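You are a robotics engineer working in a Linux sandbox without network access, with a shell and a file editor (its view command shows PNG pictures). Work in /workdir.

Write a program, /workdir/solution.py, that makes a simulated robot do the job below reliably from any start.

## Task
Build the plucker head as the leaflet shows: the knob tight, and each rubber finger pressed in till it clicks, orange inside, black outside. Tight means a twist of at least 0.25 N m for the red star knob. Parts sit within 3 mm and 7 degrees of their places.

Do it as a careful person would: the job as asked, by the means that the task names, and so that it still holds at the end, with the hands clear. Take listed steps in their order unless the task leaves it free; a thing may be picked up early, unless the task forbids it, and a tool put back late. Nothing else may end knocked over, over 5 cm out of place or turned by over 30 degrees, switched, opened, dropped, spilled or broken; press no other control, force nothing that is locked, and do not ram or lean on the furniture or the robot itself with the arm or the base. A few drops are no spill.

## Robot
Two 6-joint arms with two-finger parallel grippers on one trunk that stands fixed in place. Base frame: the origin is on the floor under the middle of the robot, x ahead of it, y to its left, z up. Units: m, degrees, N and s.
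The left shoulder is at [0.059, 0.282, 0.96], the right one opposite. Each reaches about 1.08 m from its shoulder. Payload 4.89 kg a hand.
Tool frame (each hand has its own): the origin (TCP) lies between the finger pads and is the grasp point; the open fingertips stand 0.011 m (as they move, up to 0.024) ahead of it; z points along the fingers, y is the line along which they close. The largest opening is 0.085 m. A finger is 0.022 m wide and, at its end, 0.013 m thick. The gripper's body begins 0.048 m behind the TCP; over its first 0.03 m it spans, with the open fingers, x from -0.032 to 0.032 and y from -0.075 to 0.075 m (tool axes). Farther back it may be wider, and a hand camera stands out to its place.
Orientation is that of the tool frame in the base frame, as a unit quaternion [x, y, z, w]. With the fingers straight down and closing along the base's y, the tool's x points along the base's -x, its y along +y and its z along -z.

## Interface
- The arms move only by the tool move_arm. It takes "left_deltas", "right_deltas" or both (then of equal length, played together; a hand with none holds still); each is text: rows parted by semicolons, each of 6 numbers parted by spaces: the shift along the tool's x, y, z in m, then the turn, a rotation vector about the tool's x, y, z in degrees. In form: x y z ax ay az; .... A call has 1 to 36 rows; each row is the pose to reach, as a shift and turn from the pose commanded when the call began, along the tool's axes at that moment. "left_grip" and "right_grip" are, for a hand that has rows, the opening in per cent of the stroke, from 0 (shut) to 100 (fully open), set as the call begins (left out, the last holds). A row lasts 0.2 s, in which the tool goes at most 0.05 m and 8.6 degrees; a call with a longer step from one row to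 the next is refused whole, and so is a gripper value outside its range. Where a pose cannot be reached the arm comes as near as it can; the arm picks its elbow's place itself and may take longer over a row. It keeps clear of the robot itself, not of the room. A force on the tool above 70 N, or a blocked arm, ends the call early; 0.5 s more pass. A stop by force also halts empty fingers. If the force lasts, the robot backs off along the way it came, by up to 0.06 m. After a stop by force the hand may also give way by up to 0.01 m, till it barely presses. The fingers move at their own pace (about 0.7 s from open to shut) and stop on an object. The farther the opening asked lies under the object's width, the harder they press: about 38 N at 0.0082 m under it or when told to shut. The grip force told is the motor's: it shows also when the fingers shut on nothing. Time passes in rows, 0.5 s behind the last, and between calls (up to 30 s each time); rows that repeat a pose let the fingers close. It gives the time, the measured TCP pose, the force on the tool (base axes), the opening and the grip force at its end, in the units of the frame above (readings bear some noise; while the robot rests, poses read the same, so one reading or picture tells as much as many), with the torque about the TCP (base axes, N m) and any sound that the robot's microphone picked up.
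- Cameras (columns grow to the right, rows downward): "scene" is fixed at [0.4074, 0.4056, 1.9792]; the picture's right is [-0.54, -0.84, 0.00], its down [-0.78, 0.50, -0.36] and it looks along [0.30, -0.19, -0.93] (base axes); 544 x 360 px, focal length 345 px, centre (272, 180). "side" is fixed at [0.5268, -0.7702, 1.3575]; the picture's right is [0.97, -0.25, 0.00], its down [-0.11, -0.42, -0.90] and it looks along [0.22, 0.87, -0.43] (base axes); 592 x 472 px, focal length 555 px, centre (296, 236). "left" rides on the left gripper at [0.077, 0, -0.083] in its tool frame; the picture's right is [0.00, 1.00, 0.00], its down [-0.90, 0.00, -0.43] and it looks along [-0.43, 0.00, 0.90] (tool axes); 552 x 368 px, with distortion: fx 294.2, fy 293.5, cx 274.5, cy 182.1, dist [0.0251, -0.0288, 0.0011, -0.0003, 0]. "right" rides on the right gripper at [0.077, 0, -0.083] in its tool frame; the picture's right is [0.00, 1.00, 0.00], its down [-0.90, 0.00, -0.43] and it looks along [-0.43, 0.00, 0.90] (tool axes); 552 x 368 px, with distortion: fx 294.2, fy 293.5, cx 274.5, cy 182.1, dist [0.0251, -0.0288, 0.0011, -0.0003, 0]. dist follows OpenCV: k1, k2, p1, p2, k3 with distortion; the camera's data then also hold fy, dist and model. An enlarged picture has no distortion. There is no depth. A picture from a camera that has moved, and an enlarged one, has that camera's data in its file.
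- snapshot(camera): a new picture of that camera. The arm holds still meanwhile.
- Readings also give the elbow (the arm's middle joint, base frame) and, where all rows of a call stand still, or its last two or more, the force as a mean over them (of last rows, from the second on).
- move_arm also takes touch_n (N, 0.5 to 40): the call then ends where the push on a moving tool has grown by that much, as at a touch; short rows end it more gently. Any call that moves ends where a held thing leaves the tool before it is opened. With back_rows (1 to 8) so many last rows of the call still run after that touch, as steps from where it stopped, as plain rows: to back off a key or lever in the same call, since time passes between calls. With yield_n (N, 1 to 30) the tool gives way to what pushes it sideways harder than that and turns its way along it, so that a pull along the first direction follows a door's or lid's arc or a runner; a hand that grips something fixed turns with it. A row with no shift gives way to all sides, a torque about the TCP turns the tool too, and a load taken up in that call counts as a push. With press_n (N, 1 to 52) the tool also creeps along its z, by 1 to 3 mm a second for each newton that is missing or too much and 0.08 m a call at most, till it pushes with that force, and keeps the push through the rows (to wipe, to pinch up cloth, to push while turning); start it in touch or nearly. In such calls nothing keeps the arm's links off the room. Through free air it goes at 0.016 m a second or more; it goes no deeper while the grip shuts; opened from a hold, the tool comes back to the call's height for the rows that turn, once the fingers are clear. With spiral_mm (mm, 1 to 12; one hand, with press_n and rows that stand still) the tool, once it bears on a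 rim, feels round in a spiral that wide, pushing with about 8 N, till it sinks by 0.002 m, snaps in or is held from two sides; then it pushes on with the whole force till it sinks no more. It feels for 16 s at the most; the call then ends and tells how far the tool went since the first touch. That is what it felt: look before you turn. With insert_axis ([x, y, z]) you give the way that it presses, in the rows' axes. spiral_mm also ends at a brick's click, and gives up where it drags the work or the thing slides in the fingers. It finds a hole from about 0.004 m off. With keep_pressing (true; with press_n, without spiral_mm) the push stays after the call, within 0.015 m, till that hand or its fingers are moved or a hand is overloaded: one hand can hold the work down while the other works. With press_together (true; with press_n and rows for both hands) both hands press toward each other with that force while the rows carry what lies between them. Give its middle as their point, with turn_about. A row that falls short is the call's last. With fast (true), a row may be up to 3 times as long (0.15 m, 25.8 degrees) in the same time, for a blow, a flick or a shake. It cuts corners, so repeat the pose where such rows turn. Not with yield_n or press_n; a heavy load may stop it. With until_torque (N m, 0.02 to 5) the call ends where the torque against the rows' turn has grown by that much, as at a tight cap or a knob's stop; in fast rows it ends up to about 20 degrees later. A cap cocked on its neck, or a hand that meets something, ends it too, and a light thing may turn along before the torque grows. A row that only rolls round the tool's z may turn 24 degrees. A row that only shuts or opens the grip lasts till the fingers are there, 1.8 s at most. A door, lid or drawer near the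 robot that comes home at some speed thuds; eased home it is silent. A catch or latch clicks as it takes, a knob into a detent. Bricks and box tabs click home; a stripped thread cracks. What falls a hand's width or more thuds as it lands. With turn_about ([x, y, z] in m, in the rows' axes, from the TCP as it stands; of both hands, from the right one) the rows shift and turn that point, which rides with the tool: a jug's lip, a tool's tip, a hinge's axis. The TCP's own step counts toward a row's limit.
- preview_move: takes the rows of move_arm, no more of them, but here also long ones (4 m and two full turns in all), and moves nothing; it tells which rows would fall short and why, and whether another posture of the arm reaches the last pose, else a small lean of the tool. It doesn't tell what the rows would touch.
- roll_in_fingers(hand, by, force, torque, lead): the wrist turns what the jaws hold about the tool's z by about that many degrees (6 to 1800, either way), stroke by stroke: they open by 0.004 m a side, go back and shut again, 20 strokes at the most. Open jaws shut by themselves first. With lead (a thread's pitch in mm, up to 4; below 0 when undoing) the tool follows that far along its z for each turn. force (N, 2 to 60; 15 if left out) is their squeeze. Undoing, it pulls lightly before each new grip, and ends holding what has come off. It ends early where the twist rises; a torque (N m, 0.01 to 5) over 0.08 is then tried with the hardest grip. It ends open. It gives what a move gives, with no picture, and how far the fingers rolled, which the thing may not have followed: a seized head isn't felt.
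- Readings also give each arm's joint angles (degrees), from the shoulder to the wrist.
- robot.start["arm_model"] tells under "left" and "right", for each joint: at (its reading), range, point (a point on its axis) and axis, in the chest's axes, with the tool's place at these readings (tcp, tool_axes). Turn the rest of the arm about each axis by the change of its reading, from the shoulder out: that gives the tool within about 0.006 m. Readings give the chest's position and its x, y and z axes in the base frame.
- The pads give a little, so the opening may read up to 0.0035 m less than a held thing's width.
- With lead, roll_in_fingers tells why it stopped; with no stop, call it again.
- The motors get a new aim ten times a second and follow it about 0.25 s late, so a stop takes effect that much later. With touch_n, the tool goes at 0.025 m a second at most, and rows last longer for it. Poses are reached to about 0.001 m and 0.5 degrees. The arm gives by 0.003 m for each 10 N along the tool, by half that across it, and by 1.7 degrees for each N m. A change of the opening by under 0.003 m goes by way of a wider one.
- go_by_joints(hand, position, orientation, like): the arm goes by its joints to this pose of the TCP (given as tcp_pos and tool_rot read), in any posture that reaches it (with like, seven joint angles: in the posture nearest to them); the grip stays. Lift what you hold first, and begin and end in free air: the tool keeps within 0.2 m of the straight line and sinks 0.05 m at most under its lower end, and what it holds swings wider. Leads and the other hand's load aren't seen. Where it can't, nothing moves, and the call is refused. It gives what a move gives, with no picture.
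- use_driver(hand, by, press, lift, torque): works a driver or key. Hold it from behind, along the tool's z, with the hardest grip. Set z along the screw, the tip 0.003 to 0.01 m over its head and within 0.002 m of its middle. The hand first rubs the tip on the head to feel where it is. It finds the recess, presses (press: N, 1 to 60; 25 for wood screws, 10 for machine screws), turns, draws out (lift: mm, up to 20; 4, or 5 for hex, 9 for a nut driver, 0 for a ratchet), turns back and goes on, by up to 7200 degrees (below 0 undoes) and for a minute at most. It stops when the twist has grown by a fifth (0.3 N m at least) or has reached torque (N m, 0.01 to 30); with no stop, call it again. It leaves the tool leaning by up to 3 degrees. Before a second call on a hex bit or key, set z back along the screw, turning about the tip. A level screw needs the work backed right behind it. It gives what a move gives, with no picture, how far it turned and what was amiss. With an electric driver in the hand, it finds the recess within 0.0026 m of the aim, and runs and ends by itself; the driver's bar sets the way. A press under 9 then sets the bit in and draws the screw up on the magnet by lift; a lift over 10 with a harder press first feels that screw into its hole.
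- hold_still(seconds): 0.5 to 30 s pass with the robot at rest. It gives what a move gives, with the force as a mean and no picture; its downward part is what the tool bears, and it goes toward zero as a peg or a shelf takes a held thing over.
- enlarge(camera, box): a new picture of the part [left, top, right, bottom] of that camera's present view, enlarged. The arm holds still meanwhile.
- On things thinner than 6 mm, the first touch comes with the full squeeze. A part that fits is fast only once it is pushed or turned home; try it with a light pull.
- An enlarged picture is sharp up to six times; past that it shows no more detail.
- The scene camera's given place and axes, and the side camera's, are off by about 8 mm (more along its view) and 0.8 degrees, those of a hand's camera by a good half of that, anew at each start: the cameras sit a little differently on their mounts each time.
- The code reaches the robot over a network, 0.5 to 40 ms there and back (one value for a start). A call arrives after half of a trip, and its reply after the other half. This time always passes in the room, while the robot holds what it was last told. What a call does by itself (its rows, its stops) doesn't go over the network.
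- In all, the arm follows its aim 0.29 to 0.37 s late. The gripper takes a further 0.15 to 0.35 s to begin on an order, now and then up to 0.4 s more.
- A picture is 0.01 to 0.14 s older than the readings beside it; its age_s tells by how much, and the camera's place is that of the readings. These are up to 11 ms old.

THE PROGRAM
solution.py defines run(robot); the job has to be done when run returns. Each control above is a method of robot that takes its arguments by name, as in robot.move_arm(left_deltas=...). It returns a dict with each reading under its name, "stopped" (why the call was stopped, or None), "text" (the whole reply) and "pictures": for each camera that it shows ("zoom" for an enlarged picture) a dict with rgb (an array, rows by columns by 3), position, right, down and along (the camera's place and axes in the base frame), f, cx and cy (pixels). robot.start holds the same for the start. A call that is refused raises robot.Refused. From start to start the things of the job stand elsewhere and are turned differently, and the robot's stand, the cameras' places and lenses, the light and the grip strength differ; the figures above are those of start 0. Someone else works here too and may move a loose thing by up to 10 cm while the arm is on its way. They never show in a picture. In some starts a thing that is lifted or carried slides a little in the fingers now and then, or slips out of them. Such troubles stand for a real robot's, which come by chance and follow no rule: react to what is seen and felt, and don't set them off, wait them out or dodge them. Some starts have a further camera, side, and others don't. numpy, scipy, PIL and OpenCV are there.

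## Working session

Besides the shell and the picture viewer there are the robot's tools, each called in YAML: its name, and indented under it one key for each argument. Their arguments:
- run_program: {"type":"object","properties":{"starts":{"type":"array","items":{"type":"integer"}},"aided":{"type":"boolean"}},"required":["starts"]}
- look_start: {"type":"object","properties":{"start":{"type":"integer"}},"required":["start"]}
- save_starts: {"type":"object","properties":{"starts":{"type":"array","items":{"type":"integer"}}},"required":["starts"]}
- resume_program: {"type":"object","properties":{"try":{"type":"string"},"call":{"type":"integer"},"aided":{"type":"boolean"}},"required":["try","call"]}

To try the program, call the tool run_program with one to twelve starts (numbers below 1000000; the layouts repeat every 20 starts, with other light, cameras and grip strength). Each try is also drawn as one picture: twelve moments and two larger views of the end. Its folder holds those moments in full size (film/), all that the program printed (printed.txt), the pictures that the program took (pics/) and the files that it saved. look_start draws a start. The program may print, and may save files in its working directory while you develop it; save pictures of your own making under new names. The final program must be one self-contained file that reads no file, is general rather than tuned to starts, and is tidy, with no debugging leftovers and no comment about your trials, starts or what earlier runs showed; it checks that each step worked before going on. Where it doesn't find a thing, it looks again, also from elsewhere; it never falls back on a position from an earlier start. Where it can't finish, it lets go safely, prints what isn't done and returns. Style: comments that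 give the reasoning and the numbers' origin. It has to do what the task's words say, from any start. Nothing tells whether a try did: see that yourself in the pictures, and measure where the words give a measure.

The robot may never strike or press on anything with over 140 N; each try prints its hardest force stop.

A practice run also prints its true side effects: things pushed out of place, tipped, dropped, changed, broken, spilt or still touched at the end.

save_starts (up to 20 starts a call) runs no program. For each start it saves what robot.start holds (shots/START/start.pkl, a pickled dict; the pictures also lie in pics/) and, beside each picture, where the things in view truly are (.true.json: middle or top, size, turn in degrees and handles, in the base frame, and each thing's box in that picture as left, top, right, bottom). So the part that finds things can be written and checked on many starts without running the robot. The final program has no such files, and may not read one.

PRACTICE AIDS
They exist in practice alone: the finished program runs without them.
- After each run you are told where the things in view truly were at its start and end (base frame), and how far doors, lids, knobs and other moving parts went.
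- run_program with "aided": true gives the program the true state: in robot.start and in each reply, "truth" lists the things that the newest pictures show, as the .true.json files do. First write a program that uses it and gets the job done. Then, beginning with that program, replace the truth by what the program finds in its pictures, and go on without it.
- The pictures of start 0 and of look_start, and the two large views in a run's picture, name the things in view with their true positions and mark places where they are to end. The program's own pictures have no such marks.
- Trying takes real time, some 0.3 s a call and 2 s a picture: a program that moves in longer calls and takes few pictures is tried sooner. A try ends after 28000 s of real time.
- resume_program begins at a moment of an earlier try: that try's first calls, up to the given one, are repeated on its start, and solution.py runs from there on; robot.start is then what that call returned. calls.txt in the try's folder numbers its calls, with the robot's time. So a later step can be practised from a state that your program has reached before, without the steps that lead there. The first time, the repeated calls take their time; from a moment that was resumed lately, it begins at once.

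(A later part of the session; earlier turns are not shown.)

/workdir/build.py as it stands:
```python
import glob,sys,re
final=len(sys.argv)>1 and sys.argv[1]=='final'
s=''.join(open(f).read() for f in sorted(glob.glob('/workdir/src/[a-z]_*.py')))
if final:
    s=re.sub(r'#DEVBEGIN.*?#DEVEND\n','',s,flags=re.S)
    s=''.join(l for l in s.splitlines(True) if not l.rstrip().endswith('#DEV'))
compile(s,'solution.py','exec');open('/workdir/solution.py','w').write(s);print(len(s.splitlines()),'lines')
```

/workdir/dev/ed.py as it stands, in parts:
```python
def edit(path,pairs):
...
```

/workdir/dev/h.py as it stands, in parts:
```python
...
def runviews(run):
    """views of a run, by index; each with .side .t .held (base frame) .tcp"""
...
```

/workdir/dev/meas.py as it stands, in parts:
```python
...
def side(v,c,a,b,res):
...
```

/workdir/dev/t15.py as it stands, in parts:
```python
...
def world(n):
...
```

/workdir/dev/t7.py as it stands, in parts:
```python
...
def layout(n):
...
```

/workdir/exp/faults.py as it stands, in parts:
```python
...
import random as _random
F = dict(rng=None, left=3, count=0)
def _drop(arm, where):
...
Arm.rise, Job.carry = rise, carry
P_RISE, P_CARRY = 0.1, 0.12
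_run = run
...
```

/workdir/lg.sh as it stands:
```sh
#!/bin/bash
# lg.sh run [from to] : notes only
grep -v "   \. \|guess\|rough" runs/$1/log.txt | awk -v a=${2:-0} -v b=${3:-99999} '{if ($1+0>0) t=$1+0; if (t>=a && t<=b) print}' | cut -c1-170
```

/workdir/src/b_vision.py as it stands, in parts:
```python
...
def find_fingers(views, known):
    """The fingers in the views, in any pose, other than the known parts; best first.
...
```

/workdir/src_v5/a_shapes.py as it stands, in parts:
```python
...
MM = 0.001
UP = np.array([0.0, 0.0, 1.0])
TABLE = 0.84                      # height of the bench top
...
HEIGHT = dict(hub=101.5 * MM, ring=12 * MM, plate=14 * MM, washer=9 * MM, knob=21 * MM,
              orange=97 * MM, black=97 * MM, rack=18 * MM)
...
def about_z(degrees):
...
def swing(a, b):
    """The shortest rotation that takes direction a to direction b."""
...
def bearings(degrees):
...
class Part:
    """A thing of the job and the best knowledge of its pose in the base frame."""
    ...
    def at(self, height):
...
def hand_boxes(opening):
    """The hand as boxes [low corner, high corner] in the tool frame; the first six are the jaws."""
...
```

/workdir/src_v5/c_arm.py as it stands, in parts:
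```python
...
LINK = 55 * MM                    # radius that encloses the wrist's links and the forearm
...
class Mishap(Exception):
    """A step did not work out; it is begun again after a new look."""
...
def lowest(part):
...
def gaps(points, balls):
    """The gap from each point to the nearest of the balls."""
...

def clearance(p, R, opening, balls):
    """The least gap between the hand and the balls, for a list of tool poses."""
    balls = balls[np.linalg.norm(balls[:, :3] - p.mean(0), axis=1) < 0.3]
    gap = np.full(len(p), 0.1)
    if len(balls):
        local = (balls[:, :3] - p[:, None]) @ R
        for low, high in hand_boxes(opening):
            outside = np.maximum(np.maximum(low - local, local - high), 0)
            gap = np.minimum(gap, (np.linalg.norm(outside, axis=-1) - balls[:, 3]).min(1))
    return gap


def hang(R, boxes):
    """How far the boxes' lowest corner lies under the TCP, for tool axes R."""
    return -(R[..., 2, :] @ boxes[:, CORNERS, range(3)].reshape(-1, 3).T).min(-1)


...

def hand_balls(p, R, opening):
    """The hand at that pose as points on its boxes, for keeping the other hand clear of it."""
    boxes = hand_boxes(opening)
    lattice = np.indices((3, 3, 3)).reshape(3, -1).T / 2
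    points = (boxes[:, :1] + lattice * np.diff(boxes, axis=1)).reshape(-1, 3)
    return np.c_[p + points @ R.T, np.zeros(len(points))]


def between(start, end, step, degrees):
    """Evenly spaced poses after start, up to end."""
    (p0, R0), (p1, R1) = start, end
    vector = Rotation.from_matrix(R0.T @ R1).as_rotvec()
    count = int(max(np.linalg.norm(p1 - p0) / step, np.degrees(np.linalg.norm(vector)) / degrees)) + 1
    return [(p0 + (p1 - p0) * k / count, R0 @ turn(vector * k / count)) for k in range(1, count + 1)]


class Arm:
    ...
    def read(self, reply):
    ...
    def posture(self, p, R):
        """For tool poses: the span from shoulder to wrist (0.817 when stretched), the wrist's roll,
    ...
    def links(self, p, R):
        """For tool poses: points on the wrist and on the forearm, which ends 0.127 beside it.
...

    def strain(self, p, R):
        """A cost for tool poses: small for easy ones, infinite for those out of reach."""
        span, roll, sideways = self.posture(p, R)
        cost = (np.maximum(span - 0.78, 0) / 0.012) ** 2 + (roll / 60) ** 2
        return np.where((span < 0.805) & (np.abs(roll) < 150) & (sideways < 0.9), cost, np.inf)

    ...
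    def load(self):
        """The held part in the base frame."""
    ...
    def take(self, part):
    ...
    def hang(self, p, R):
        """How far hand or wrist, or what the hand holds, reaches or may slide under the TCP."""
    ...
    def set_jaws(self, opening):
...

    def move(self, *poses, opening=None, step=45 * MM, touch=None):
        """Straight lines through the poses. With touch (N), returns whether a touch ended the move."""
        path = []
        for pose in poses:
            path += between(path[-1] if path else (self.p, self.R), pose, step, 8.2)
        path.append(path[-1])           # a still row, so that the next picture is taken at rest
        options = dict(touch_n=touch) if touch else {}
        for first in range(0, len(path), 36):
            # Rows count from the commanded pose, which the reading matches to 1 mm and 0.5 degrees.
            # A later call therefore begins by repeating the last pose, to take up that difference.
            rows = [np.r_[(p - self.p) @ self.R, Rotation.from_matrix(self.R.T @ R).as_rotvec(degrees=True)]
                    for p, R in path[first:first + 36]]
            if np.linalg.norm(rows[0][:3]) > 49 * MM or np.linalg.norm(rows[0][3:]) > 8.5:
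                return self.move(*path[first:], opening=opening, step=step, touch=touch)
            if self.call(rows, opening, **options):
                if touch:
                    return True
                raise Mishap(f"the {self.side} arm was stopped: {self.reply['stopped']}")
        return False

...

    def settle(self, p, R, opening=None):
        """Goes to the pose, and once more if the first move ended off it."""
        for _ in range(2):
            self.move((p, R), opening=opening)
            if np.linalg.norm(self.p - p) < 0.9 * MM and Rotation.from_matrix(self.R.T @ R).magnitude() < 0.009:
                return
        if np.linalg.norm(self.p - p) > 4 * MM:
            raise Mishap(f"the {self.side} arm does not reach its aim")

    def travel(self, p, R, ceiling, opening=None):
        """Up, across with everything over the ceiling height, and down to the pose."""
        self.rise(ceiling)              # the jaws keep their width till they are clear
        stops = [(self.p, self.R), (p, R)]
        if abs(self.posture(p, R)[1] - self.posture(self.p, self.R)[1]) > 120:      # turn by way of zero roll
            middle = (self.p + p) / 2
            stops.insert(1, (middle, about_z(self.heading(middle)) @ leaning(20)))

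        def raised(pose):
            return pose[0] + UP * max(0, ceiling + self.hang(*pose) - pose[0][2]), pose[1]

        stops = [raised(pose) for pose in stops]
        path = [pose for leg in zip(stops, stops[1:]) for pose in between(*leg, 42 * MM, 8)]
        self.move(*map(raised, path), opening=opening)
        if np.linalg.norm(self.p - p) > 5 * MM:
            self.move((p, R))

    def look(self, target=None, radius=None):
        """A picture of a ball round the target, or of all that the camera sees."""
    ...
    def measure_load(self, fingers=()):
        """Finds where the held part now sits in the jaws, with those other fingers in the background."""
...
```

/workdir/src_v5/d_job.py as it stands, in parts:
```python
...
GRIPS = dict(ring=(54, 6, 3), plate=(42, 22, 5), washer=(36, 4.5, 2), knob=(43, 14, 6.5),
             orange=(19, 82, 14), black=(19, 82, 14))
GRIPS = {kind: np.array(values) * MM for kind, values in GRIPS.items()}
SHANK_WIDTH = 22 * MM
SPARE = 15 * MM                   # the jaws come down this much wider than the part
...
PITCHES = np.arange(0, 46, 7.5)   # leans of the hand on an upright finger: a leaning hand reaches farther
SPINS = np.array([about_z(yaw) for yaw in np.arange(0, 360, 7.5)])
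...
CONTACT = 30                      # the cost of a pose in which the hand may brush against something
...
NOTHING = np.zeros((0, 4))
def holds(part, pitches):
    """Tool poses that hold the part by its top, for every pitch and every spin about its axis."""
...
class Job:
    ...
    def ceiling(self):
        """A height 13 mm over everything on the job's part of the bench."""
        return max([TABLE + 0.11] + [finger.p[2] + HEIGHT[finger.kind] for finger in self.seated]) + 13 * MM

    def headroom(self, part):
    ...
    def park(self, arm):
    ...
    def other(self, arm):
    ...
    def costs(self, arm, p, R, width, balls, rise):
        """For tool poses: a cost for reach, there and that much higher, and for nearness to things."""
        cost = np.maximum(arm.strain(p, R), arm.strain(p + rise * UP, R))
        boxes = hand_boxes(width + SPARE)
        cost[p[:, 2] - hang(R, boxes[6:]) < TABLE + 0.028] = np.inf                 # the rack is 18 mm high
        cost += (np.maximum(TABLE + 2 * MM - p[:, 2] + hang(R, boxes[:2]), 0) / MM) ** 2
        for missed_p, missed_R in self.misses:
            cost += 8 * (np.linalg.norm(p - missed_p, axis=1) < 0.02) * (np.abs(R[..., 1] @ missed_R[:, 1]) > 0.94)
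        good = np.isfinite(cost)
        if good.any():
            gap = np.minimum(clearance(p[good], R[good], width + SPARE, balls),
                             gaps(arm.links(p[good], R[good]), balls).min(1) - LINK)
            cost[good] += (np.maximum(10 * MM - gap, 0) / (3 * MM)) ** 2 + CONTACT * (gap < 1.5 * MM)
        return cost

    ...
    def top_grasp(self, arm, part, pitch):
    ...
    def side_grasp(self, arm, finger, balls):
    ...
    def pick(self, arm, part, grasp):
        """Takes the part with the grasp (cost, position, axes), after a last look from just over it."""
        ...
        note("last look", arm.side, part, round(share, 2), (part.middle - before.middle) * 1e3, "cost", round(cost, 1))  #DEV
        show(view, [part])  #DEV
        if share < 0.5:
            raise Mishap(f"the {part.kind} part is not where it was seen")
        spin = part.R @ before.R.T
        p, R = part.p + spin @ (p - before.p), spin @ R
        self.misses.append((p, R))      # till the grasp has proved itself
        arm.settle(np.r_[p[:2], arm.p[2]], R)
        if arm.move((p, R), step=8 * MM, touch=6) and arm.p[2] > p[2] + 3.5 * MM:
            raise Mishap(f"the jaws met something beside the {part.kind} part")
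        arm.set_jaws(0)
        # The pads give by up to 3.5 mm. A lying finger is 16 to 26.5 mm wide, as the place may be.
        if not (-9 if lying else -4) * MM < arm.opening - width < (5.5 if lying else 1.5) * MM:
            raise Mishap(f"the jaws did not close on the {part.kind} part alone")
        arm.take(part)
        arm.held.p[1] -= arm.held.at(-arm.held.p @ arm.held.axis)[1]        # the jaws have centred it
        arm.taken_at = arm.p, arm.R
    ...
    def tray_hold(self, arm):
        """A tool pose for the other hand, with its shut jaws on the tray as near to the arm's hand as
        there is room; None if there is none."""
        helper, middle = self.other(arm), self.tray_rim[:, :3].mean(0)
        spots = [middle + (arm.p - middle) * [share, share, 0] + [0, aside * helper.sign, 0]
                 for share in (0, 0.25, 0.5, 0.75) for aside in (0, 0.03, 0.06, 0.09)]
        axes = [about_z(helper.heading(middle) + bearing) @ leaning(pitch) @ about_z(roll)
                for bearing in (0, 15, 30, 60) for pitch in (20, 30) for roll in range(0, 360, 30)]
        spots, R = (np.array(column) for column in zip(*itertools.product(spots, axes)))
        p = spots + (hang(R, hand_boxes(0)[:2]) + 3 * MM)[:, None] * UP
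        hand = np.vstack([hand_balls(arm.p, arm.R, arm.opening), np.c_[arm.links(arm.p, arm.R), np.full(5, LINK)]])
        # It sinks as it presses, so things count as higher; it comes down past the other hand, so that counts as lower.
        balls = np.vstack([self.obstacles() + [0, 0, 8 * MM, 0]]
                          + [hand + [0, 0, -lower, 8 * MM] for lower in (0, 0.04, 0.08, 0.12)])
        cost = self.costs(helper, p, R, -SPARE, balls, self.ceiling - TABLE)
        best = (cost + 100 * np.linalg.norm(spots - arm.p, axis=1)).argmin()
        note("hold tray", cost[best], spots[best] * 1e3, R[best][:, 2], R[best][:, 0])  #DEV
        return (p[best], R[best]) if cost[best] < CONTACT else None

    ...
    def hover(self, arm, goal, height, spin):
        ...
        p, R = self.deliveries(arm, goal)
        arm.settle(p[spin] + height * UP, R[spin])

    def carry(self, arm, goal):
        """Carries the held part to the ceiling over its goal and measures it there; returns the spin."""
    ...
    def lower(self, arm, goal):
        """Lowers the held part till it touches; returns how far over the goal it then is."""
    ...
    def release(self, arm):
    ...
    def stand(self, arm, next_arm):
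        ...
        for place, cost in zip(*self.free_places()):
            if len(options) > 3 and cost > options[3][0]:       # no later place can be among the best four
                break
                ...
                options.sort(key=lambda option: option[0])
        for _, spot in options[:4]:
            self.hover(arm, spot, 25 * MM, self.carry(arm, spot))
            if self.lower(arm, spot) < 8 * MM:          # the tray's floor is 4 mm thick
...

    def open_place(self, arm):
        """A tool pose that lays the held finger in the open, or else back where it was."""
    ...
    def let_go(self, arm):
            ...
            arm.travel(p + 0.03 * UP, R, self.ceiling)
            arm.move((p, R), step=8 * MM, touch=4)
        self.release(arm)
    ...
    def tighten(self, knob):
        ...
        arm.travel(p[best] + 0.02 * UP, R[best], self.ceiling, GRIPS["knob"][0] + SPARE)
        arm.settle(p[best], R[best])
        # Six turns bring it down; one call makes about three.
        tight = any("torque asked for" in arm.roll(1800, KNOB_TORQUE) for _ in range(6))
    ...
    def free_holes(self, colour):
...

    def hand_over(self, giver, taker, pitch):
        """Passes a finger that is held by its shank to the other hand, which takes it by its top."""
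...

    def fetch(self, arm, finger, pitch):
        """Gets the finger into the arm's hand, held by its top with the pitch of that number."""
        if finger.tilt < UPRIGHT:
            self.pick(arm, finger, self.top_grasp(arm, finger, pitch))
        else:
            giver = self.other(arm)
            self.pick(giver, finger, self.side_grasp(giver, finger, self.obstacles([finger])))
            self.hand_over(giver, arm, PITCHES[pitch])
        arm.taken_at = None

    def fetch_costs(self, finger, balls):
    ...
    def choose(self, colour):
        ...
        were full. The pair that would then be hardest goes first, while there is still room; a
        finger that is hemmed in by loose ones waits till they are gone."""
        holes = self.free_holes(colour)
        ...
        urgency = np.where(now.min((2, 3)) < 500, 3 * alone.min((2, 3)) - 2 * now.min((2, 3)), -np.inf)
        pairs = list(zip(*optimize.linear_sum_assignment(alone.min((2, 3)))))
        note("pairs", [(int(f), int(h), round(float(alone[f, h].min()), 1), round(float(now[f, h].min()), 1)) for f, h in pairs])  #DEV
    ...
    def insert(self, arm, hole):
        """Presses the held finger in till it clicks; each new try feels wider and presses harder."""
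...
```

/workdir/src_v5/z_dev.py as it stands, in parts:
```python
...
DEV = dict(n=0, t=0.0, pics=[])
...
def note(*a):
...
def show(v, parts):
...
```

```bash
cd /workdir && cat > dev/t18.py <<'E'
# finder on every stored survey of a run that has seated fingers: compare with what the run found
import h
from h import *
from t7 import layout
import re,os,time
h.note=lambda *a:None
def one(a):
    run,t1=a
    d='/workdir/runs/'+run;n=int(run.split('start')[1]);L=layout(n%20)
    V=runviews(run);log=open(d+'/log.txt').read()
    T=[t for t in L if 'hub' in t['name']][0];hub=Part('hub',np.r_[T['centre'][:2],.84],about_z(T['yaw']))
    seated=[];hole=None;old=[];cur=False
    for l in log.splitlines():
        m=re.match(r'\s*([\d.]+) ',l)
        if m and float(m.group(1))>t1+.05: break
        if m: cur=abs(float(m.group(1))-t1)<.05 and 'fingers' in l
        elif cur: old.append(l.strip())
        c=re.search(r'CHOICE.*-> (\w+) \[(.*?)\]',l)
        if c: hole=Part(c.group(1),np.array(c.group(2).split(),float)/1e3)
        if ' fed ' in l and l.rstrip().endswith('True'): seated.append(hole)
    idx=[k for k,l in enumerate(V.L) if l[-1]<=t1+.05 and l[1]['f']<330][-12:]
    t=time.time();F=find_fingers([V[k] for k in idx],[hub]+seated);t=time.time()-t
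    s=f'{run} t={t1} {t:.0f}s seated={len(seated)} n={len(F)} (was {len(old)})'
    O=[np.array(re.search(r'\[(.*?)\]',o).group(1).split(),float)/1e3 for o in old]
    for f in F:
        if min([np.linalg.norm(f.p-o) for o in O]+[1])>.004: s+=f'\n    NEW {f!r} {f.share:.2f}'
    for o,l in zip(O,old):
        if min([np.linalg.norm(f.p-o) for f in F]+[1])>.004: s+=f'\n    GONE {l}'
    return s
if __name__=='__main__':
    import multiprocessing as mp
    jobs=[]
    for p in sys.argv[1:]:
        for d in sorted(glob.glob('/workdir/runs/'+p)):
            log=open(d+'/log.txt').read()
            t0=float(re.search(r'([\d.]+) calibrate right',log).group(1))
            jobs+=[(os.path.basename(d),float(x)) for x in re.findall(r'([\d.]+) fingers',log) if float(x)>t0][:5]
    with mp.Pool(2) as P:
        for s in P.imap(one,jobs): print(s,flush=True)
E
cd dev && time python3 t18.py '037_start14' '037_start3' '037_start18' '035_*'
```

```text
037_start14 t=543.0 22s seated=0 n=12 (was 12)
037_start14 t=629.3 29s seated=0 n=12 (was 12)
037_start14 t=847.1 17s seated=2 n=10 (was 9)
    NEW orange [817.5  68.6 903.6] tilt 1.1 yaw 0.0 0.75
037_start14 t=1013.9 19s seated=2 n=10 (was 9)
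    NEW orange [817.   68.8 904.2] tilt 1.5 yaw -0.0 0.76
037_start14 t=1186.9 18s seated=2 n=10 (was 9)
    NEW orange [817.8  65.7 903.9] tilt 1.1 yaw -0.0 0.69multiprocessing.pool.RemoteTraceback: 
"""
Traceback (most recent call last):
  File "/workdir/dev/t18.py", line 10, in one
    V=runviews(run);log=open(d+'/log.txt').read()
  File "/workdir/dev/h.py", line 35, in runviews
    assert len(F)==len(L),(len(F),len(L))
           ^^^^^^^^^^^^^^
AssertionError: (255, 253)
"""

The above exception was the direct cause of the following exception:

Traceback (most recent call last):
  File "/workdir/dev/t18.py", line 39, in <module>
    for s in P.imap(one,jobs): print(s,flush=True)
             ~~~~~~^^^^^^^^^^
AssertionError: (255, 253)

real	0m59.414s
user	1m53.032s
sys	0m1.305s
```

```bash
cd /workdir/dev && sed -i 's/assert len(F)==len(L)/assert len(F)>=len(L)/' h.py && time python3 t18.py '037_start3' '037_start18' '035_*' '036_*'
```

```text
037_start3 t=436.7 23s seated=0 n=13 (was 13)
037_start3 t=509.7 21s seated=0 n=15 (was 14)
    NEW orange [745.3 -88.8 901.9] tilt 0.4 yaw -0.0 0.87
    NEW black [ 596.9 -288.8  910.4] tilt 144.0 yaw 51.0 0.49
    GONE black [ 595.  -254.8  917.2] tilt 140.9 yaw -57.3 0.50
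037_start3 t=634.7 22s seated=1 n=12 (was 11)
    NEW orange [745.5 -89.  902.2] tilt 0.4 yaw -0.0 0.88
037_start3 t=711.1 29s seated=1 n=12 (was 11)
    NEW orange [745.3 -88.8 901.9] tilt 0.6 yaw -0.0 0.85
    NEW black [ 601.  -338.8  898.7] tilt 115.4 yaw -74.9 0.48
    GONE black [ 598.9 -396.   907.3] tilt 127.4 yaw 69.5 0.50
037_start3 t=884.2 22s seated=1 n=13 (was 12)
    NEW black [1094.8 -266.   975. ] tilt 92.0 yaw -172.4 0.46
037_start18 t=415.5 25s seated=0 n=12 (was 12)
037_start18 t=556.0 25s seated=1 n=11 (was 11)
037_start18 t=673.4 22s seated=2 n=11 (was 11)
037_start18 t=784.0 25s seated=2 n=10 (was 10)
037_start18 t=964.1 27s seated=3 n=9 (was 9)
035_start17 t=481.0 30s seated=0 n=13 (was 12)
    NEW black [ 641.  -146.6  983.8] tilt 83.6 yaw -97.4 0.47
035_start17 t=728.0 18s seated=3 n=10 (was 10)
035_start19 t=1053.3 24s seated=0 n=14 (was 14)
    NEW black [ 600.3 -400.2  902. ] tilt 136.5 yaw 59.6 0.46
    GONE black [ 598.3 -400.8  907.8] tilt 135.8 yaw 60.5 0.48
035_start60 t=418.8 21s seated=0 n=13 (was 13)
035_start72 t=448.2 27s seated=0 n=15 (was 15)
035_start74 t=430.5 21s seated=0 n=12 (was 12)
035_start77 t=409.1 27s seated=0 n=15 (was 15)
036_start19 t=724.8 26s seated=0 n=12 (was 12)
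036_start19 t=823.4 24s seated=1 n=12 (was 12)
036_start37 t=401.3 34s seated=0 n=12 (was 12)
036_start39 t=741.5 29s seated=0 n=13 (was 13)
036_start59 t=810.3 23s seated=0 n=13 (was 13)
036_start66 t=402.2 25s seated=0 n=12 (was 12)
036_start79 t=867.5 29s seated=0 n=15 (was 15)
real	5m5.789s
user	9m49.748s
sys	0m2.296s
```

```bash
cd /workdir && ./lg.sh 037_start14 540 630 | head -40; ./lg.sh 037_start14 845 875; ls runs/037_start14/v*_0872.jpg runs/037_start14/v*_0847.jpg
```

```text
 543.0 tray [796.25 426.25   0.  ] [272.5 292.5] 0.00
 543.0 rack rack [ 763.8 -169.   840.8] tilt 0.1 yaw 0.2 0.88
 543.0 fingers 
      black [ 864.  -163.5  861.4] tilt 97.5 yaw 0.1 0.91 
      orange [ 717.9 -328.4  841.5] tilt 0.7 yaw 0.0 0.90 
      orange [ 806.9 -329.4  841.5] tilt 0.9 yaw 0.0 0.89 
      orange [ 630.9 -282.7  841. ] tilt 0.3 yaw -0.0 0.88 
      black [ 630.1 -207.6  840. ] tilt 0.6 yaw -0.0 0.84 
      black [764.8 -20.9 840.4] tilt 0.4 yaw 0.0 0.83 
      orange [678.2  97.5 840.9] tilt 0.3 yaw -0.0 0.82 
      black [641.1 -30.4 839.5] tilt 0.5 yaw 0.0 0.81 
      black [ 649.1 -331.8  840. ] tilt 0.1 yaw -0.0 0.79 
      black [830.6  23.7 841.3] tilt 0.3 yaw -0.0 0.78 
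      black [668.7  15.9 839.9] tilt 0.2 yaw 0.0 0.78 
      black [ 702.5 -259.2  847.3] tilt 0.8 yaw 0.0 0.76
 575.1 closer black [ 864.  -163.5  861.4] tilt 97.5 yaw 0.1 
      black [ 863.6 -163.8  861.8] tilt 98.2 yaw 0.0 0.87
 575.1 pairs [(0, 2, 1.3, 1.3), (1, 3, 2.4, 2.4), (2, 0, 1.3, 1.3), (3, 1, 0.0, 0.0)]
 575.1 CHOICE orange [ 806.9 -329.4  841.5] tilt 0.9 yaw 0.0 -> orange [827.5 109.7 890.8] tilt 0.0 yaw 0.0 right 30.00 None
 585.4 last look right orange [ 805.4 -330.7  840.9] tilt 1.2 yaw 0.0 0.92 [-1.72 -1.18 -0.57] cost 1.10
 592.9 lifted [ 0.13 -0.32 -0.3 ]
 594.4 INJECT rise right orange [ 807.4 -333.3  964.2] tilt 1.1 yaw 0.0
 596.8 MISHAP the orange part left the right hand
 629.3 tray [796.25 425.     0.  ] [292.5 270. ] 90.00
 629.3 rack rack [ 764.1 -168.9  840.6] tilt 0.1 yaw 0.2 0.84
 629.3 fingers 
      black [ 648.5 -332.1  840.1] tilt 0.1 yaw -0.0 0.89 
      orange [678.   97.9 841. ] tilt 0.5 yaw -0.0 0.80 
      orange [ 782.4 -357.6  852.7] tilt 82.6 yaw 138.0 0.79 
      black [ 864.9 -163.5  860.8] tilt 97.3 yaw -0.0 0.79 
      orange [ 631.2 -283.   840.3] tilt 1.0 yaw 0.0 0.79 
      black [831.1  24.  841. ] tilt 0.1 yaw 0.0 0.78 
      black [765.  -20.6 840.6] tilt 0.5 yaw -0.0 0.76 
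      black [ 702.9 -258.8  847.1] tilt 0.7 yaw 0.0 0.76 
      orange [ 717.9 -328.6  840.6] tilt 0.7 yaw -0.0 0.76 
      black [668.6  16.3 840.4] tilt 0.4 yaw -0.4 0.74 
      black [641.3 -30.1 840.1] tilt 0.5 yaw -0.0 0.72 
      black [ 630.5 -207.7  839.8] tilt 0.4 yaw -0.0 0.65
 847.1 tray [796.25 425.     0.  ] [292.5 270. ] 90.00
 847.1 rack rack [ 764.3 -168.9  840.6] tilt 0.1 yaw 0.1 0.89
 847.1 fingers 
      orange [678.5  98.  840.6] tilt 0.9 yaw -0.0 0.92 
      black [ 864.7 -163.4  860.9] tilt 97.1 yaw 0.1 0.88 
      black [669.2  16.  839.7] tilt 0.4 yaw 0.0 0.85 
      black [764.6 -20.8 840.6] tilt 0.1 yaw -0.0 0.84 
      black [641.6 -30.5 839.5] tilt 0.4 yaw 0.0 0.80 
      black [830.8  24.  841. ] tilt 0.6 yaw -0.0 0.78 
      black [ 630.2 -207.9  838.8] tilt 0.6 yaw -0.0 0.78 
      black [ 650.3 -332.   839.4] tilt 0.6 yaw -0.0 0.77 
      black [ 703.4 -259.   846.6] tilt 0.9 yaw -0.0 0.72
 872.0 closer black [ 864.7 -163.4  860.9] tilt 97.1 yaw 0.1 
      black [ 863.4 -163.7  861.7] tilt 97.9 yaw 0.1 0.84
 872.0 pairs [(0, 1, 0.2, 0.2)]
 872.0 CHOICE orange [678.5  98.  840.6] tilt 0.9 yaw -0.0 -> orange [827.5 109.7 890.8] tilt 0.0 yaw 0.0 left 7.50 None
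runs/037_start14/v128_0872.jpg
runs/037_start14/v129_0872.jpg
runs/037_start14/v130_0872.jpg
runs/037_start14/v131_0872.jpg
runs/037_start14/v132_0872.jpg
runs/037_start14/v133_0872.jpg
runs/037_start14/v134_0872.jpg
runs/037_start14/v135_0872.jpg
runs/037_start14/v136_0872.jpg
runs/037_start14/v137_0872.jpg
runs/037_start14/v138_0872.jpg
runs/037_start14/v139_0872.jpg
runs/037_start14/v140_0872.jpg
runs/037_start14/v141_0872.jpg
runs/037_start14/v142_0872.jpg
runs/037_start14/v143_0872.jpgls: cannot access 'runs/037_start14/v*_0847.jpg': No such file or directory
```

```bash
cd /workdir && python3 - <<'E'
import sys
sys.path.insert(0,'dev')
from ed import edit
edit('src/c_arm.py',[
(('def clearance(p, R, opening, balls):','def hang(R, boxes):'),''),
(('def hand_balls(p, R, opening):','def between('),''),
('''    def strain(self, p, R):''','''    def balls(self, p, R, opening):
        """Hand and wrist at that tool pose as balls, for keeping the other arm clear of them."""
        boxes, lattice = hand_boxes(opening), np.indices((3, 3, 3)).reshape(3, -1).T / 2
        hand = p + (boxes[:, :1] + lattice * np.diff(boxes, axis=1)).reshape(-1, 3) @ R.T
        return np.vstack([np.c_[points, np.full(len(points), radius)]
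                          for points, radius in ((hand, 0), (self.links(p, R), LINK))])

    def clearance(self, p, R, opening, balls):
        """For tool poses: the least gap from hand or wrist to the balls."""
        gap = gaps(self.links(p, R), balls).min(1) - LINK
        balls = balls[np.linalg.norm(balls[:, :3] - p.mean(0), axis=1) < 0.3]
        local = (balls[:, :3] - p[:, None]) @ R
        for low, high in hand_boxes(opening):
            outside = np.maximum(np.maximum(low - local, local - high), 0)
            gap = np.minimum(gap, (np.linalg.norm(outside, axis=-1) - balls[:, 3]).min(1, initial=1))
        return gap

    def strain(self, p, R):'''),
(('    def settle(self','    def travel('),'''    def is_at(self, p, R, distance, degrees):
        return np.linalg.norm(self.p - p) < distance \\
            and Rotation.from_matrix(self.R.T @ R).magnitude() < np.radians(degrees)

    def settle(self, p, R, touch=None):
        """Goes to the pose, and once more if the first move ended off it."""
        for _ in range(2):
            if self.move((p, R), touch=touch):
                raise Mishap(f"the {self.side} hand met something on its way")
            if self.is_at(p, R, 0.9 * MM, 0.5):
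                return
        if not self.is_at(p, R, 4 * MM, 3):
            raise Mishap(f"the {self.side} arm does not reach its aim")

'''),
('''        if np.linalg.norm(self.p - p) > 5 * MM:
            self.move((p, R))
''','''        if not self.is_at(p, R, 5 * MM, 3):
            self.move((p, R))
        if not self.is_at(p, R, 10 * MM, 5):
            raise Mishap(f"the {self.side} arm falls short of its aim")
'''),
])
edit('src/d_job.py',[
('''        return max([TABLE + 0.11] + [finger.p[2] + HEIGHT[finger.kind] for finger in self.seated]) + 13 * MM
''','''        tops = [finger.at(HEIGHT[finger.kind])[2] for finger in self.fingers + self.seated]
        return max([TABLE + 0.11] + tops) + 13 * MM
'''),
('''            gap = np.minimum(clearance(p[good], R[good], width + SPARE, balls),
                             gaps(arm.links(p[good], R[good]), balls).min(1) - LINK)
''','''            gap = arm.clearance(p[good], R[good], width + SPARE, balls)
'''),
('''        hand = np.vstack([hand_balls(arm.p, arm.R, arm.opening), np.c_[arm.links(arm.p, arm.R), np.full(5, LINK)]])
''','''        hand = arm.balls(arm.p, arm.R, arm.opening)
'''),
('''        arm.settle(p[spin] + height * UP, R[spin])
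''','''        arm.settle(p[spin] + height * UP, R[spin], touch=8)
'''),
(('''        for _, spot in options[:4]:
''','''    def open_place('''),'''        if not options:
            raise Mishap("there is no free place for the finger")
        # If it touches too early at every place, it hangs askew, and is let go where it touches.
        for _, spot in options[:3]:
            self.carry(arm, spot)
            if self.lower(arm, spot) < 8 * MM:          # the tray's floor is 4 mm thick
                break
        self.fingers.append(Part(arm.held.kind, arm.load().p))
        self.release(arm)
        return self.fingers[-1]

'''),
('''            if len(options) > 3 and cost > options[3][0]:       # no later place can be among the best four''',
 '''            if len(options) > 2 and cost > options[2][0]:       # no later place can be among the best three'''),
('''        arm.settle(p[best], R[best])
''','''        arm.settle(p[best], R[best], touch=8)
'''),
(('''    def hand_over(self''','''    def fetch(self'''),'''    def meeting(self, giver, taker, pitch):
        """The cheapest way for the two hands to meet at the giver's finger: the cost, the giver's tool
        pose, and the taker's in the finger's frame."""
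        spots = {(self.parts["hub"].p[0] - 0.08, -0.05): 0, (0.66, 0.0): 3}     # over the bench if both reach there
        options = []
        for spot, height, rise, bearing in itertools.product(spots, (0.09, 0.16), (35, 50, 65, 80), (60, 90, 120)):
            axis = np.cos(np.radians(rise)) * bearings(bearing * taker.sign) + np.sin(np.radians(rise)) * UP
            finger = Part(giver.held.kind, np.r_[spot, self.ceiling + height] - 0.045 * axis, swing(UP, axis))
            R = finger.R @ SPINS @ giver.held.R.T
            p = finger.p - R @ giver.held.p
            # The giver comes from its own side, which keeps the wrists apart. To point back at the
            # robot, it would have to pass through its full stretch.
            giving = giver.strain(p, R) + 20 * np.maximum(0.3 + R[:, 1, 2] * giver.sign, 0)
            giving[(R[:, 0, 2] < 0) | (p[:, 2] - giver.hang(p, R) < self.ceiling)] = np.inf
            k = giving.argmin()
            q, Q = holds(finger, [pitch])
            gap = taker.clearance(q, Q, GRIPS[finger.kind][0] + SPARE, giver.balls(p[k], R[k], SHANK_WIDTH))
            taking = np.maximum(taker.strain(q, Q), taker.strain(q + 0.06 * axis, Q)) \\
                + (np.maximum(25 * MM - gap, 0) / (4 * MM)) ** 2
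            j = taking.argmin()
            hold = R[k] @ giver.held.R
            options.append((giving[k] + taking[j] + spots[spot] + 20 * (height - 0.09),
                            (p[k], R[k]), ((q[j] - finger.p) @ hold, hold.T @ Q[j])))
        return min(options, key=lambda option: option[0])

    def hand_over(self, giver, taker, pitch):
        """Passes a finger that is held by its shank to the other hand, which takes it by its top."""
        cost, pose, (hold_p, hold_R) = self.meeting(giver, taker, pitch)
        note("handover cost", round(cost, 1), pose[0], pose[1][:, 2], pose[1] @ giver.held.axis)  #DEV
        if cost > CONTACT:
            giver.taken_at = self.open_place(giver)
            raise Mishap("the second hand has no room at the finger, which is laid down for a better hold")
        giver.travel(*pose, self.ceiling)
        giver.measure_load(self.fingers + self.seated)
        finger = giver.load()
        p, R, width = finger.p + finger.R @ hold_p, finger.R @ hold_R, GRIPS[finger.kind][0]
        try:
            taker.travel(p + 0.06 * finger.axis, R, self.ceiling, width + SPARE)
            taker.settle(p + 0.04 * finger.axis, R)
            show(taker.look(finger.middle, 0.07), [finger])  #DEV
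            taker.settle(p, R, touch=6)
            taker.set_jaws(0)
            if abs(taker.opening - width) > 4 * MM:
                raise Mishap("the second hand missed the finger")
        except Mishap:
            taker.set_jaws(width + SPARE)
            taker.move((taker.p + 0.06 * finger.axis, taker.R))
            self.park(taker)
            raise
        taker.take(finger)
        taker.taken_at = None
        giver.set_jaws(SHANK_WIDTH + 20 * MM)
        giver.settle(giver.p - 0.08 * giver.R[:, 2], giver.R)
        self.park(giver)
        taker.measure_load(self.fingers + self.seated)

'''),
('''            self.pick(arm, finger, self.top_grasp(arm, finger, pitch))
        else:''','''            self.pick(arm, finger, self.top_grasp(arm, finger, pitch))
            arm.taken_at = None
        else:'''),
('''            self.hand_over(giver, arm, PITCHES[pitch])
        arm.taken_at = None
''','''            self.hand_over(giver, arm, PITCHES[pitch])
'''),
('''        finger that is hemmed in by loose ones waits till they are gone."""''','''        finger that is hemmed in by loose ones waits till they are gone, and one that has fallen on
        the plate goes before all."""'''),
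('''        pairs = list(zip(*optimize''','''        urgency += [[1000 * (lowest(finger) > TABLE + 0.04)] for finger in fingers]
        pairs = list(zip(*optimize'''),
])
E
python3 build.py; grep -n "hand_balls\|clearance(" src/*.py; cat dev/t15.py | head -30
```

```text
1651 lines
src/c_arm.py:129:    def clearance(self, p, R, opening, balls):
src/d_job.py:258:            gap = arm.clearance(p[good], R[good], width + SPARE, balls)
src/d_job.py:596:            gap = taker.clearance(q, Q, GRIPS[finger.kind][0] + SPARE, giver.balls(p[k], R[k], SHANK_WIDTH))
from t14 import *
def world(n):
    job,hub=mkjob('',n);job.parts,job.fingers,job.tray_rim,job.footprints=pickle.load(open('/tmp/world%02d.pkl'%n,'rb'));return job
def one(n):
    job=world(n);s='%2d hub %s n=%d '%(n,np.round(job.parts['hub'].p[:2]*1e3),len(job.free_places()[0]))
    class Stop(Exception): pass
    for arm,nxt in ((job.left,job.left),(job.right,job.right),(job.right,job.left)):
        f=Part('black',[.7,0,.84]);p,R=holds(f,[15]);arm.p,arm.R=p[0],R[0];arm.take(f)
        got=[]
        def carry(a,spot):
            got.append(spot);raise Stop
        job.carry=carry;t=time.time()
        try: job.stand(arm,nxt)
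        except Stop: sp=got[0];s+='| %s>%s %s %.0f/%.0f %.0fs '%(arm.side[0],nxt.side[0],np.round(sp.p[:2]*1e3),job.delivery_costs(arm,sp).min(),job.top_costs(nxt,sp,job.obstacles())[2].min(),time.time()-t)
        except Mishap as m: s+='| %s>%s NONE '%(arm.side[0],nxt.side[0])

    return s
if __name__=='__main__':
    import multiprocessing as mp
    with mp.Pool(2) as P:
        for s in P.imap(one,[int(f[-6:-4]) for f in sorted(glob.glob('/tmp/world*.pkl'))]): print(s,flush=True)
```

```bash
cd /workdir && python3 - <<'E'
import sys
sys.path.insert(0,'dev')
from ed import edit
edit('src/c_arm.py',[
('''            if self.move((p, R), touch=touch):
''','''            if self.move((p, R), touch=touch):
'''),
('''    def move(self, *poses, opening=None, step=45 * MM, touch=None):
        """Straight lines through the poses. With touch (N), returns whether a touch ended the move."""
        path = []
''','''    def move(self, *poses, opening=None, step=None, touch=None):
        """Straight lines through the poses. With touch (N), returns whether a touch ended the move."""
        step, path = step or (8 if touch else 45) * MM, []
'''),
])
edit('src/d_job.py',[
('if arm.move((p, R), step=8 * MM, touch=6) and','if arm.move((p, R), touch=6) and'),
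('arm.move((p, R), step=8 * MM, touch=4)','arm.move((p, R), touch=4)'),
])
E
python3 build.py
cat > dev/t19.py <<'E'
# hand-over cost over the side holds that would be chosen for lying fingers of any heading
from t15 import *
def one(a):
    n,seated=a
    job=world(n);hub=job.parts['hub'].p;s='layout %d hub %s seated %d\n'%(n,np.round(hub[:2]*1e3),seated)
    if seated: job.seated=job.free_holes('orange')[:1]
    for giver in job.arms:
        taker=job.other(giver);row=[]
        for yaw in range(0,360,30):
            ax=bearings(yaw)*np.cos(.07)-UP*np.sin(.07);f=Part('black',np.array([.72,-.15*taker.sign,.854])-ax*.045,swing(UP,ax))
            c,p,R=job.side_grasp(giver,f,NOTHING);giver.p,giver.R=p,R;giver.take(f)
            out=[]
            for pitch in (0,22.5,45):
                cost,(pp,RR),(hp,hR)=job.meeting(giver,taker,pitch);out.append(cost)
                path=between((p+[0,0,.17],R),(pp,RR),.04,8);P=np.array([x[0] for x in path]);RS=np.array([x[1] for x in path])
                sp,ro,sw=giver.posture(P,RS);out.append(sp.max())
            row.append('  %s yaw %3d grasp %.1f | '%(giver.side[0],yaw,c)+' '.join('%.1f (%.2f)'%tuple(out[k:k+2]) for k in (0,2,4))+' z %s roll %.0f..%.0f'%(RR[:,2],ro[0],ro[-1]))
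        s+='\n'.join(row)+'\n'
    return s
if __name__=='__main__':
    import multiprocessing as mp
    with mp.Pool(2) as P:
        for s in P.imap(one,[(3,1),(17,1)]): print(s,flush=True)
E
cd dev; time python3 t19.py
```

```text
1651 lines
layout 3 hub [740. -28.] seated 1
  l yaw   0 grasp 0.0 | 0.7 (0.66) 1.3 (0.66) 5.2 (0.66) z [ 0.71 -0.64 -0.3 ] roll -8..25
  l yaw  30 grasp 0.5 | 0.7 (0.67) 1.3 (0.67) 5.2 (0.67) z [ 0.71 -0.64 -0.3 ] roll -37..25
  l yaw  60 grasp 1.4 | 0.7 (0.67) 1.3 (0.67) 5.2 (0.67) z [ 0.71 -0.64 -0.3 ] roll -67..25
  l yaw  90 grasp 1.7 | 3.8 (0.72) 3.8 (0.72) 7.1 (0.72) z [ 0.07 -0.65 -0.76] roll 72..-88
  l yaw 120 grasp 0.7 | 3.8 (0.70) 3.8 (0.70) 7.1 (0.70) z [ 0.07 -0.65 -0.76] roll 42..-88
  l yaw 150 grasp 0.1 | 3.8 (0.69) 3.8 (0.69) 7.1 (0.69) z [ 0.07 -0.65 -0.76] roll 11..-88
  l yaw 180 grasp 0.0 | 3.8 (0.68) 3.8 (0.68) 7.1 (0.68) z [ 0.07 -0.65 -0.76] roll -18..-88
  l yaw 210 grasp 0.5 | 3.8 (0.68) 3.8 (0.68) 7.1 (0.68) z [ 0.07 -0.65 -0.76] roll -46..-88
  l yaw 240 grasp 1.4 | 3.8 (0.67) 3.8 (0.67) 7.1 (0.67) z [ 0.07 -0.65 -0.76] roll -73..-88
  l yaw 270 grasp 1.7 | 0.7 (0.66) 1.3 (0.66) 5.2 (0.66) z [ 0.71 -0.64 -0.3 ] roll 76..25
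  l yaw 300 grasp 0.6 | 0.7 (0.66) 1.3 (0.66) 5.2 (0.66) z [ 0.71 -0.64 -0.3 ] roll 48..25
  l yaw 330 grasp 0.1 | 0.7 (0.66) 1.3 (0.66) 5.2 (0.66) z [ 0.71 -0.64 -0.3 ] roll 20..25
  r yaw   0 grasp 0.0 | 1.0 (0.66) 1.6 (0.66) 4.5 (0.66) z [ 0.41  0.87 -0.26] roll 6..-48
  r yaw  30 grasp 0.1 | 1.0 (0.66) 1.6 (0.66) 4.5 (0.66) z [ 0.41  0.87 -0.26] roll -23..-48
  r yaw  60 grasp 0.6 | 1.0 (0.65) 1.6 (0.65) 4.5 (0.66) z [ 0.41  0.87 -0.26] roll -51..-48
  r yaw  90 grasp 1.7 | 1.0 (0.66) 1.6 (0.66) 4.5 (0.66) z [ 0.41  0.87 -0.26] roll -79..-48
  r yaw 120 grasp 1.4 | 2.9 (0.67) 2.9 (0.67) 3.1 (0.67) z [ 0.07  0.65 -0.76] roll 72..77
  r yaw 150 grasp 0.5 | 2.9 (0.67) 2.9 (0.67) 3.1 (0.67) z [ 0.07  0.65 -0.76] roll 45..77
  r yaw 180 grasp 0.0 | 2.9 (0.68) 2.9 (0.68) 3.1 (0.68) z [ 0.07  0.65 -0.76] roll 17..77
  r yaw 210 grasp 0.1 | 2.9 (0.68) 2.9 (0.68) 3.1 (0.68) z [ 0.07  0.65 -0.76] roll -12..77
  r yaw 240 grasp 0.7 | 2.9 (0.69) 2.9 (0.69) 3.1 (0.69) z [ 0.07  0.65 -0.76] roll -42..77
  r yaw 270 grasp 1.7 | 2.9 (0.71) 2.9 (0.71) 3.1 (0.71) z [ 0.07  0.65 -0.76] roll -72..77
  r yaw 300 grasp 1.4 | 1.0 (0.67) 1.6 (0.67) 4.5 (0.66) z [ 0.41  0.87 -0.26] roll 66..-48
  r yaw 330 grasp 0.5 | 1.0 (0.67) 1.6 (0.66) 4.5 (0.66) z [ 0.41  0.87 -0.26] roll 36..-48

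layout 17 hub [905. 212.] seated 1
  l yaw   0 grasp 0.0 | 1.1 (0.68) 1.9 (0.68) 5.3 (0.67) z [ 0.71 -0.64 -0.3 ] roll -8..27
  l yaw  30 grasp 0.5 | 1.1 (0.68) 1.9 (0.68) 5.3 (0.68) z [ 0.71 -0.64 -0.3 ] roll -37..27
  l yaw  60 grasp 1.4 | 1.1 (0.68) 1.9 (0.68) 5.3 (0.67) z [ 0.71 -0.64 -0.3 ] roll -66..27
  l yaw  90 grasp 1.7 | 3.6 (0.78) 3.6 (0.78) 4.6 (0.78) z [ 0.07 -0.65 -0.76] roll 72..-84
  l yaw 120 grasp 0.7 | 3.6 (0.77) 3.6 (0.77) 4.6 (0.77) z [ 0.07 -0.65 -0.76] roll 42..-84
  l yaw 150 grasp 0.1 | 3.6 (0.76) 3.6 (0.76) 4.6 (0.76) z [ 0.07 -0.65 -0.76] roll 12..-84
  l yaw 180 grasp 0.0 | 3.6 (0.76) 3.6 (0.76) 4.6 (0.76) z [ 0.07 -0.65 -0.76] roll -18..-84
  l yaw 210 grasp 0.5 | 3.6 (0.76) 3.6 (0.76) 4.6 (0.76) z [ 0.07 -0.65 -0.76] roll -46..-84
  l yaw 240 grasp 1.4 | 3.6 (0.76) 3.6 (0.76) 4.6 (0.76) z [ 0.07 -0.65 -0.76] roll -73..-84
  l yaw 270 grasp 1.7 | 1.1 (0.67) 1.9 (0.67) 5.3 (0.67) z [ 0.71 -0.64 -0.3 ] roll 76..27
  l yaw 300 grasp 0.6 | 1.1 (0.67) 1.9 (0.67) 5.3 (0.67) z [ 0.71 -0.64 -0.3 ] roll 48..27
  l yaw 330 grasp 0.1 | 1.1 (0.68) 1.9 (0.68) 5.3 (0.67) z [ 0.71 -0.64 -0.3 ] roll 20..27
  r yaw   0 grasp 0.0 | 1.8 (0.68) 2.1 (0.67) 5.2 (0.67) z [ 0.41  0.87 -0.26] roll 6..-48
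  r yaw  30 grasp 0.1 | 1.8 (0.68) 2.1 (0.67) 5.2 (0.67) z [ 0.41  0.87 -0.26] roll -23..-48
  r yaw  60 grasp 0.6 | 1.8 (0.67) 2.1 (0.67) 5.2 (0.67) z [ 0.41  0.87 -0.26] roll -51..-48
  r yaw  90 grasp 1.7 | 1.8 (0.67) 2.1 (0.67) 5.2 (0.67) z [ 0.41  0.87 -0.26] roll -79..-48
  r yaw 120 grasp 1.4 | 2.9 (0.73) 2.8 (0.73) 3.0 (0.73) z [ 0.07  0.65 -0.76] roll 72..75
  r yaw 150 grasp 0.5 | 2.9 (0.73) 2.8 (0.73) 3.0 (0.73) z [ 0.07  0.65 -0.76] roll 45..75
  r yaw 180 grasp 0.0 | 2.9 (0.74) 2.8 (0.74) 3.0 (0.74) z [ 0.07  0.65 -0.76] roll 17..75
  r yaw 210 grasp 0.1 | 2.9 (0.75) 2.8 (0.75) 3.0 (0.75) z [ 0.07  0.65 -0.76] roll -12..75
  r yaw 240 grasp 0.7 | 2.9 (0.76) 2.8 (0.76) 3.0 (0.76) z [ 0.07  0.65 -0.76] roll -42..75
  r yaw 270 grasp 1.7 | 2.9 (0.77) 2.8 (0.77) 3.0 (0.77) z [ 0.07  0.65 -0.76] roll -72..75
  r yaw 300 grasp 1.4 | 1.8 (0.68) 2.1 (0.68) 5.2 (0.67) z [ 0.41  0.87 -0.26] roll 66..-48
  r yaw 330 grasp 0.5 | 1.8 (0.68) 2.1 (0.68) 5.2 (0.67) z [ 0.41  0.87 -0.26] roll 36..-48

real	0m47.474s
user	1m26.740s
sys	0m6.270s
```

```bash
cd /workdir && sed -i 's/left=3, count=0/left=4, count=0/; s/P_RISE, P_CARRY = 0.1, 0.12/P_RISE, P_CARRY = 0.14, 0.14/' exp/faults.py && python3 build.py && cat exp/faults.py >> solution.py && python3 -c "import ast;ast.parse(open('/workdir/solution.py').read())"
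```

```text
1651 lines
```

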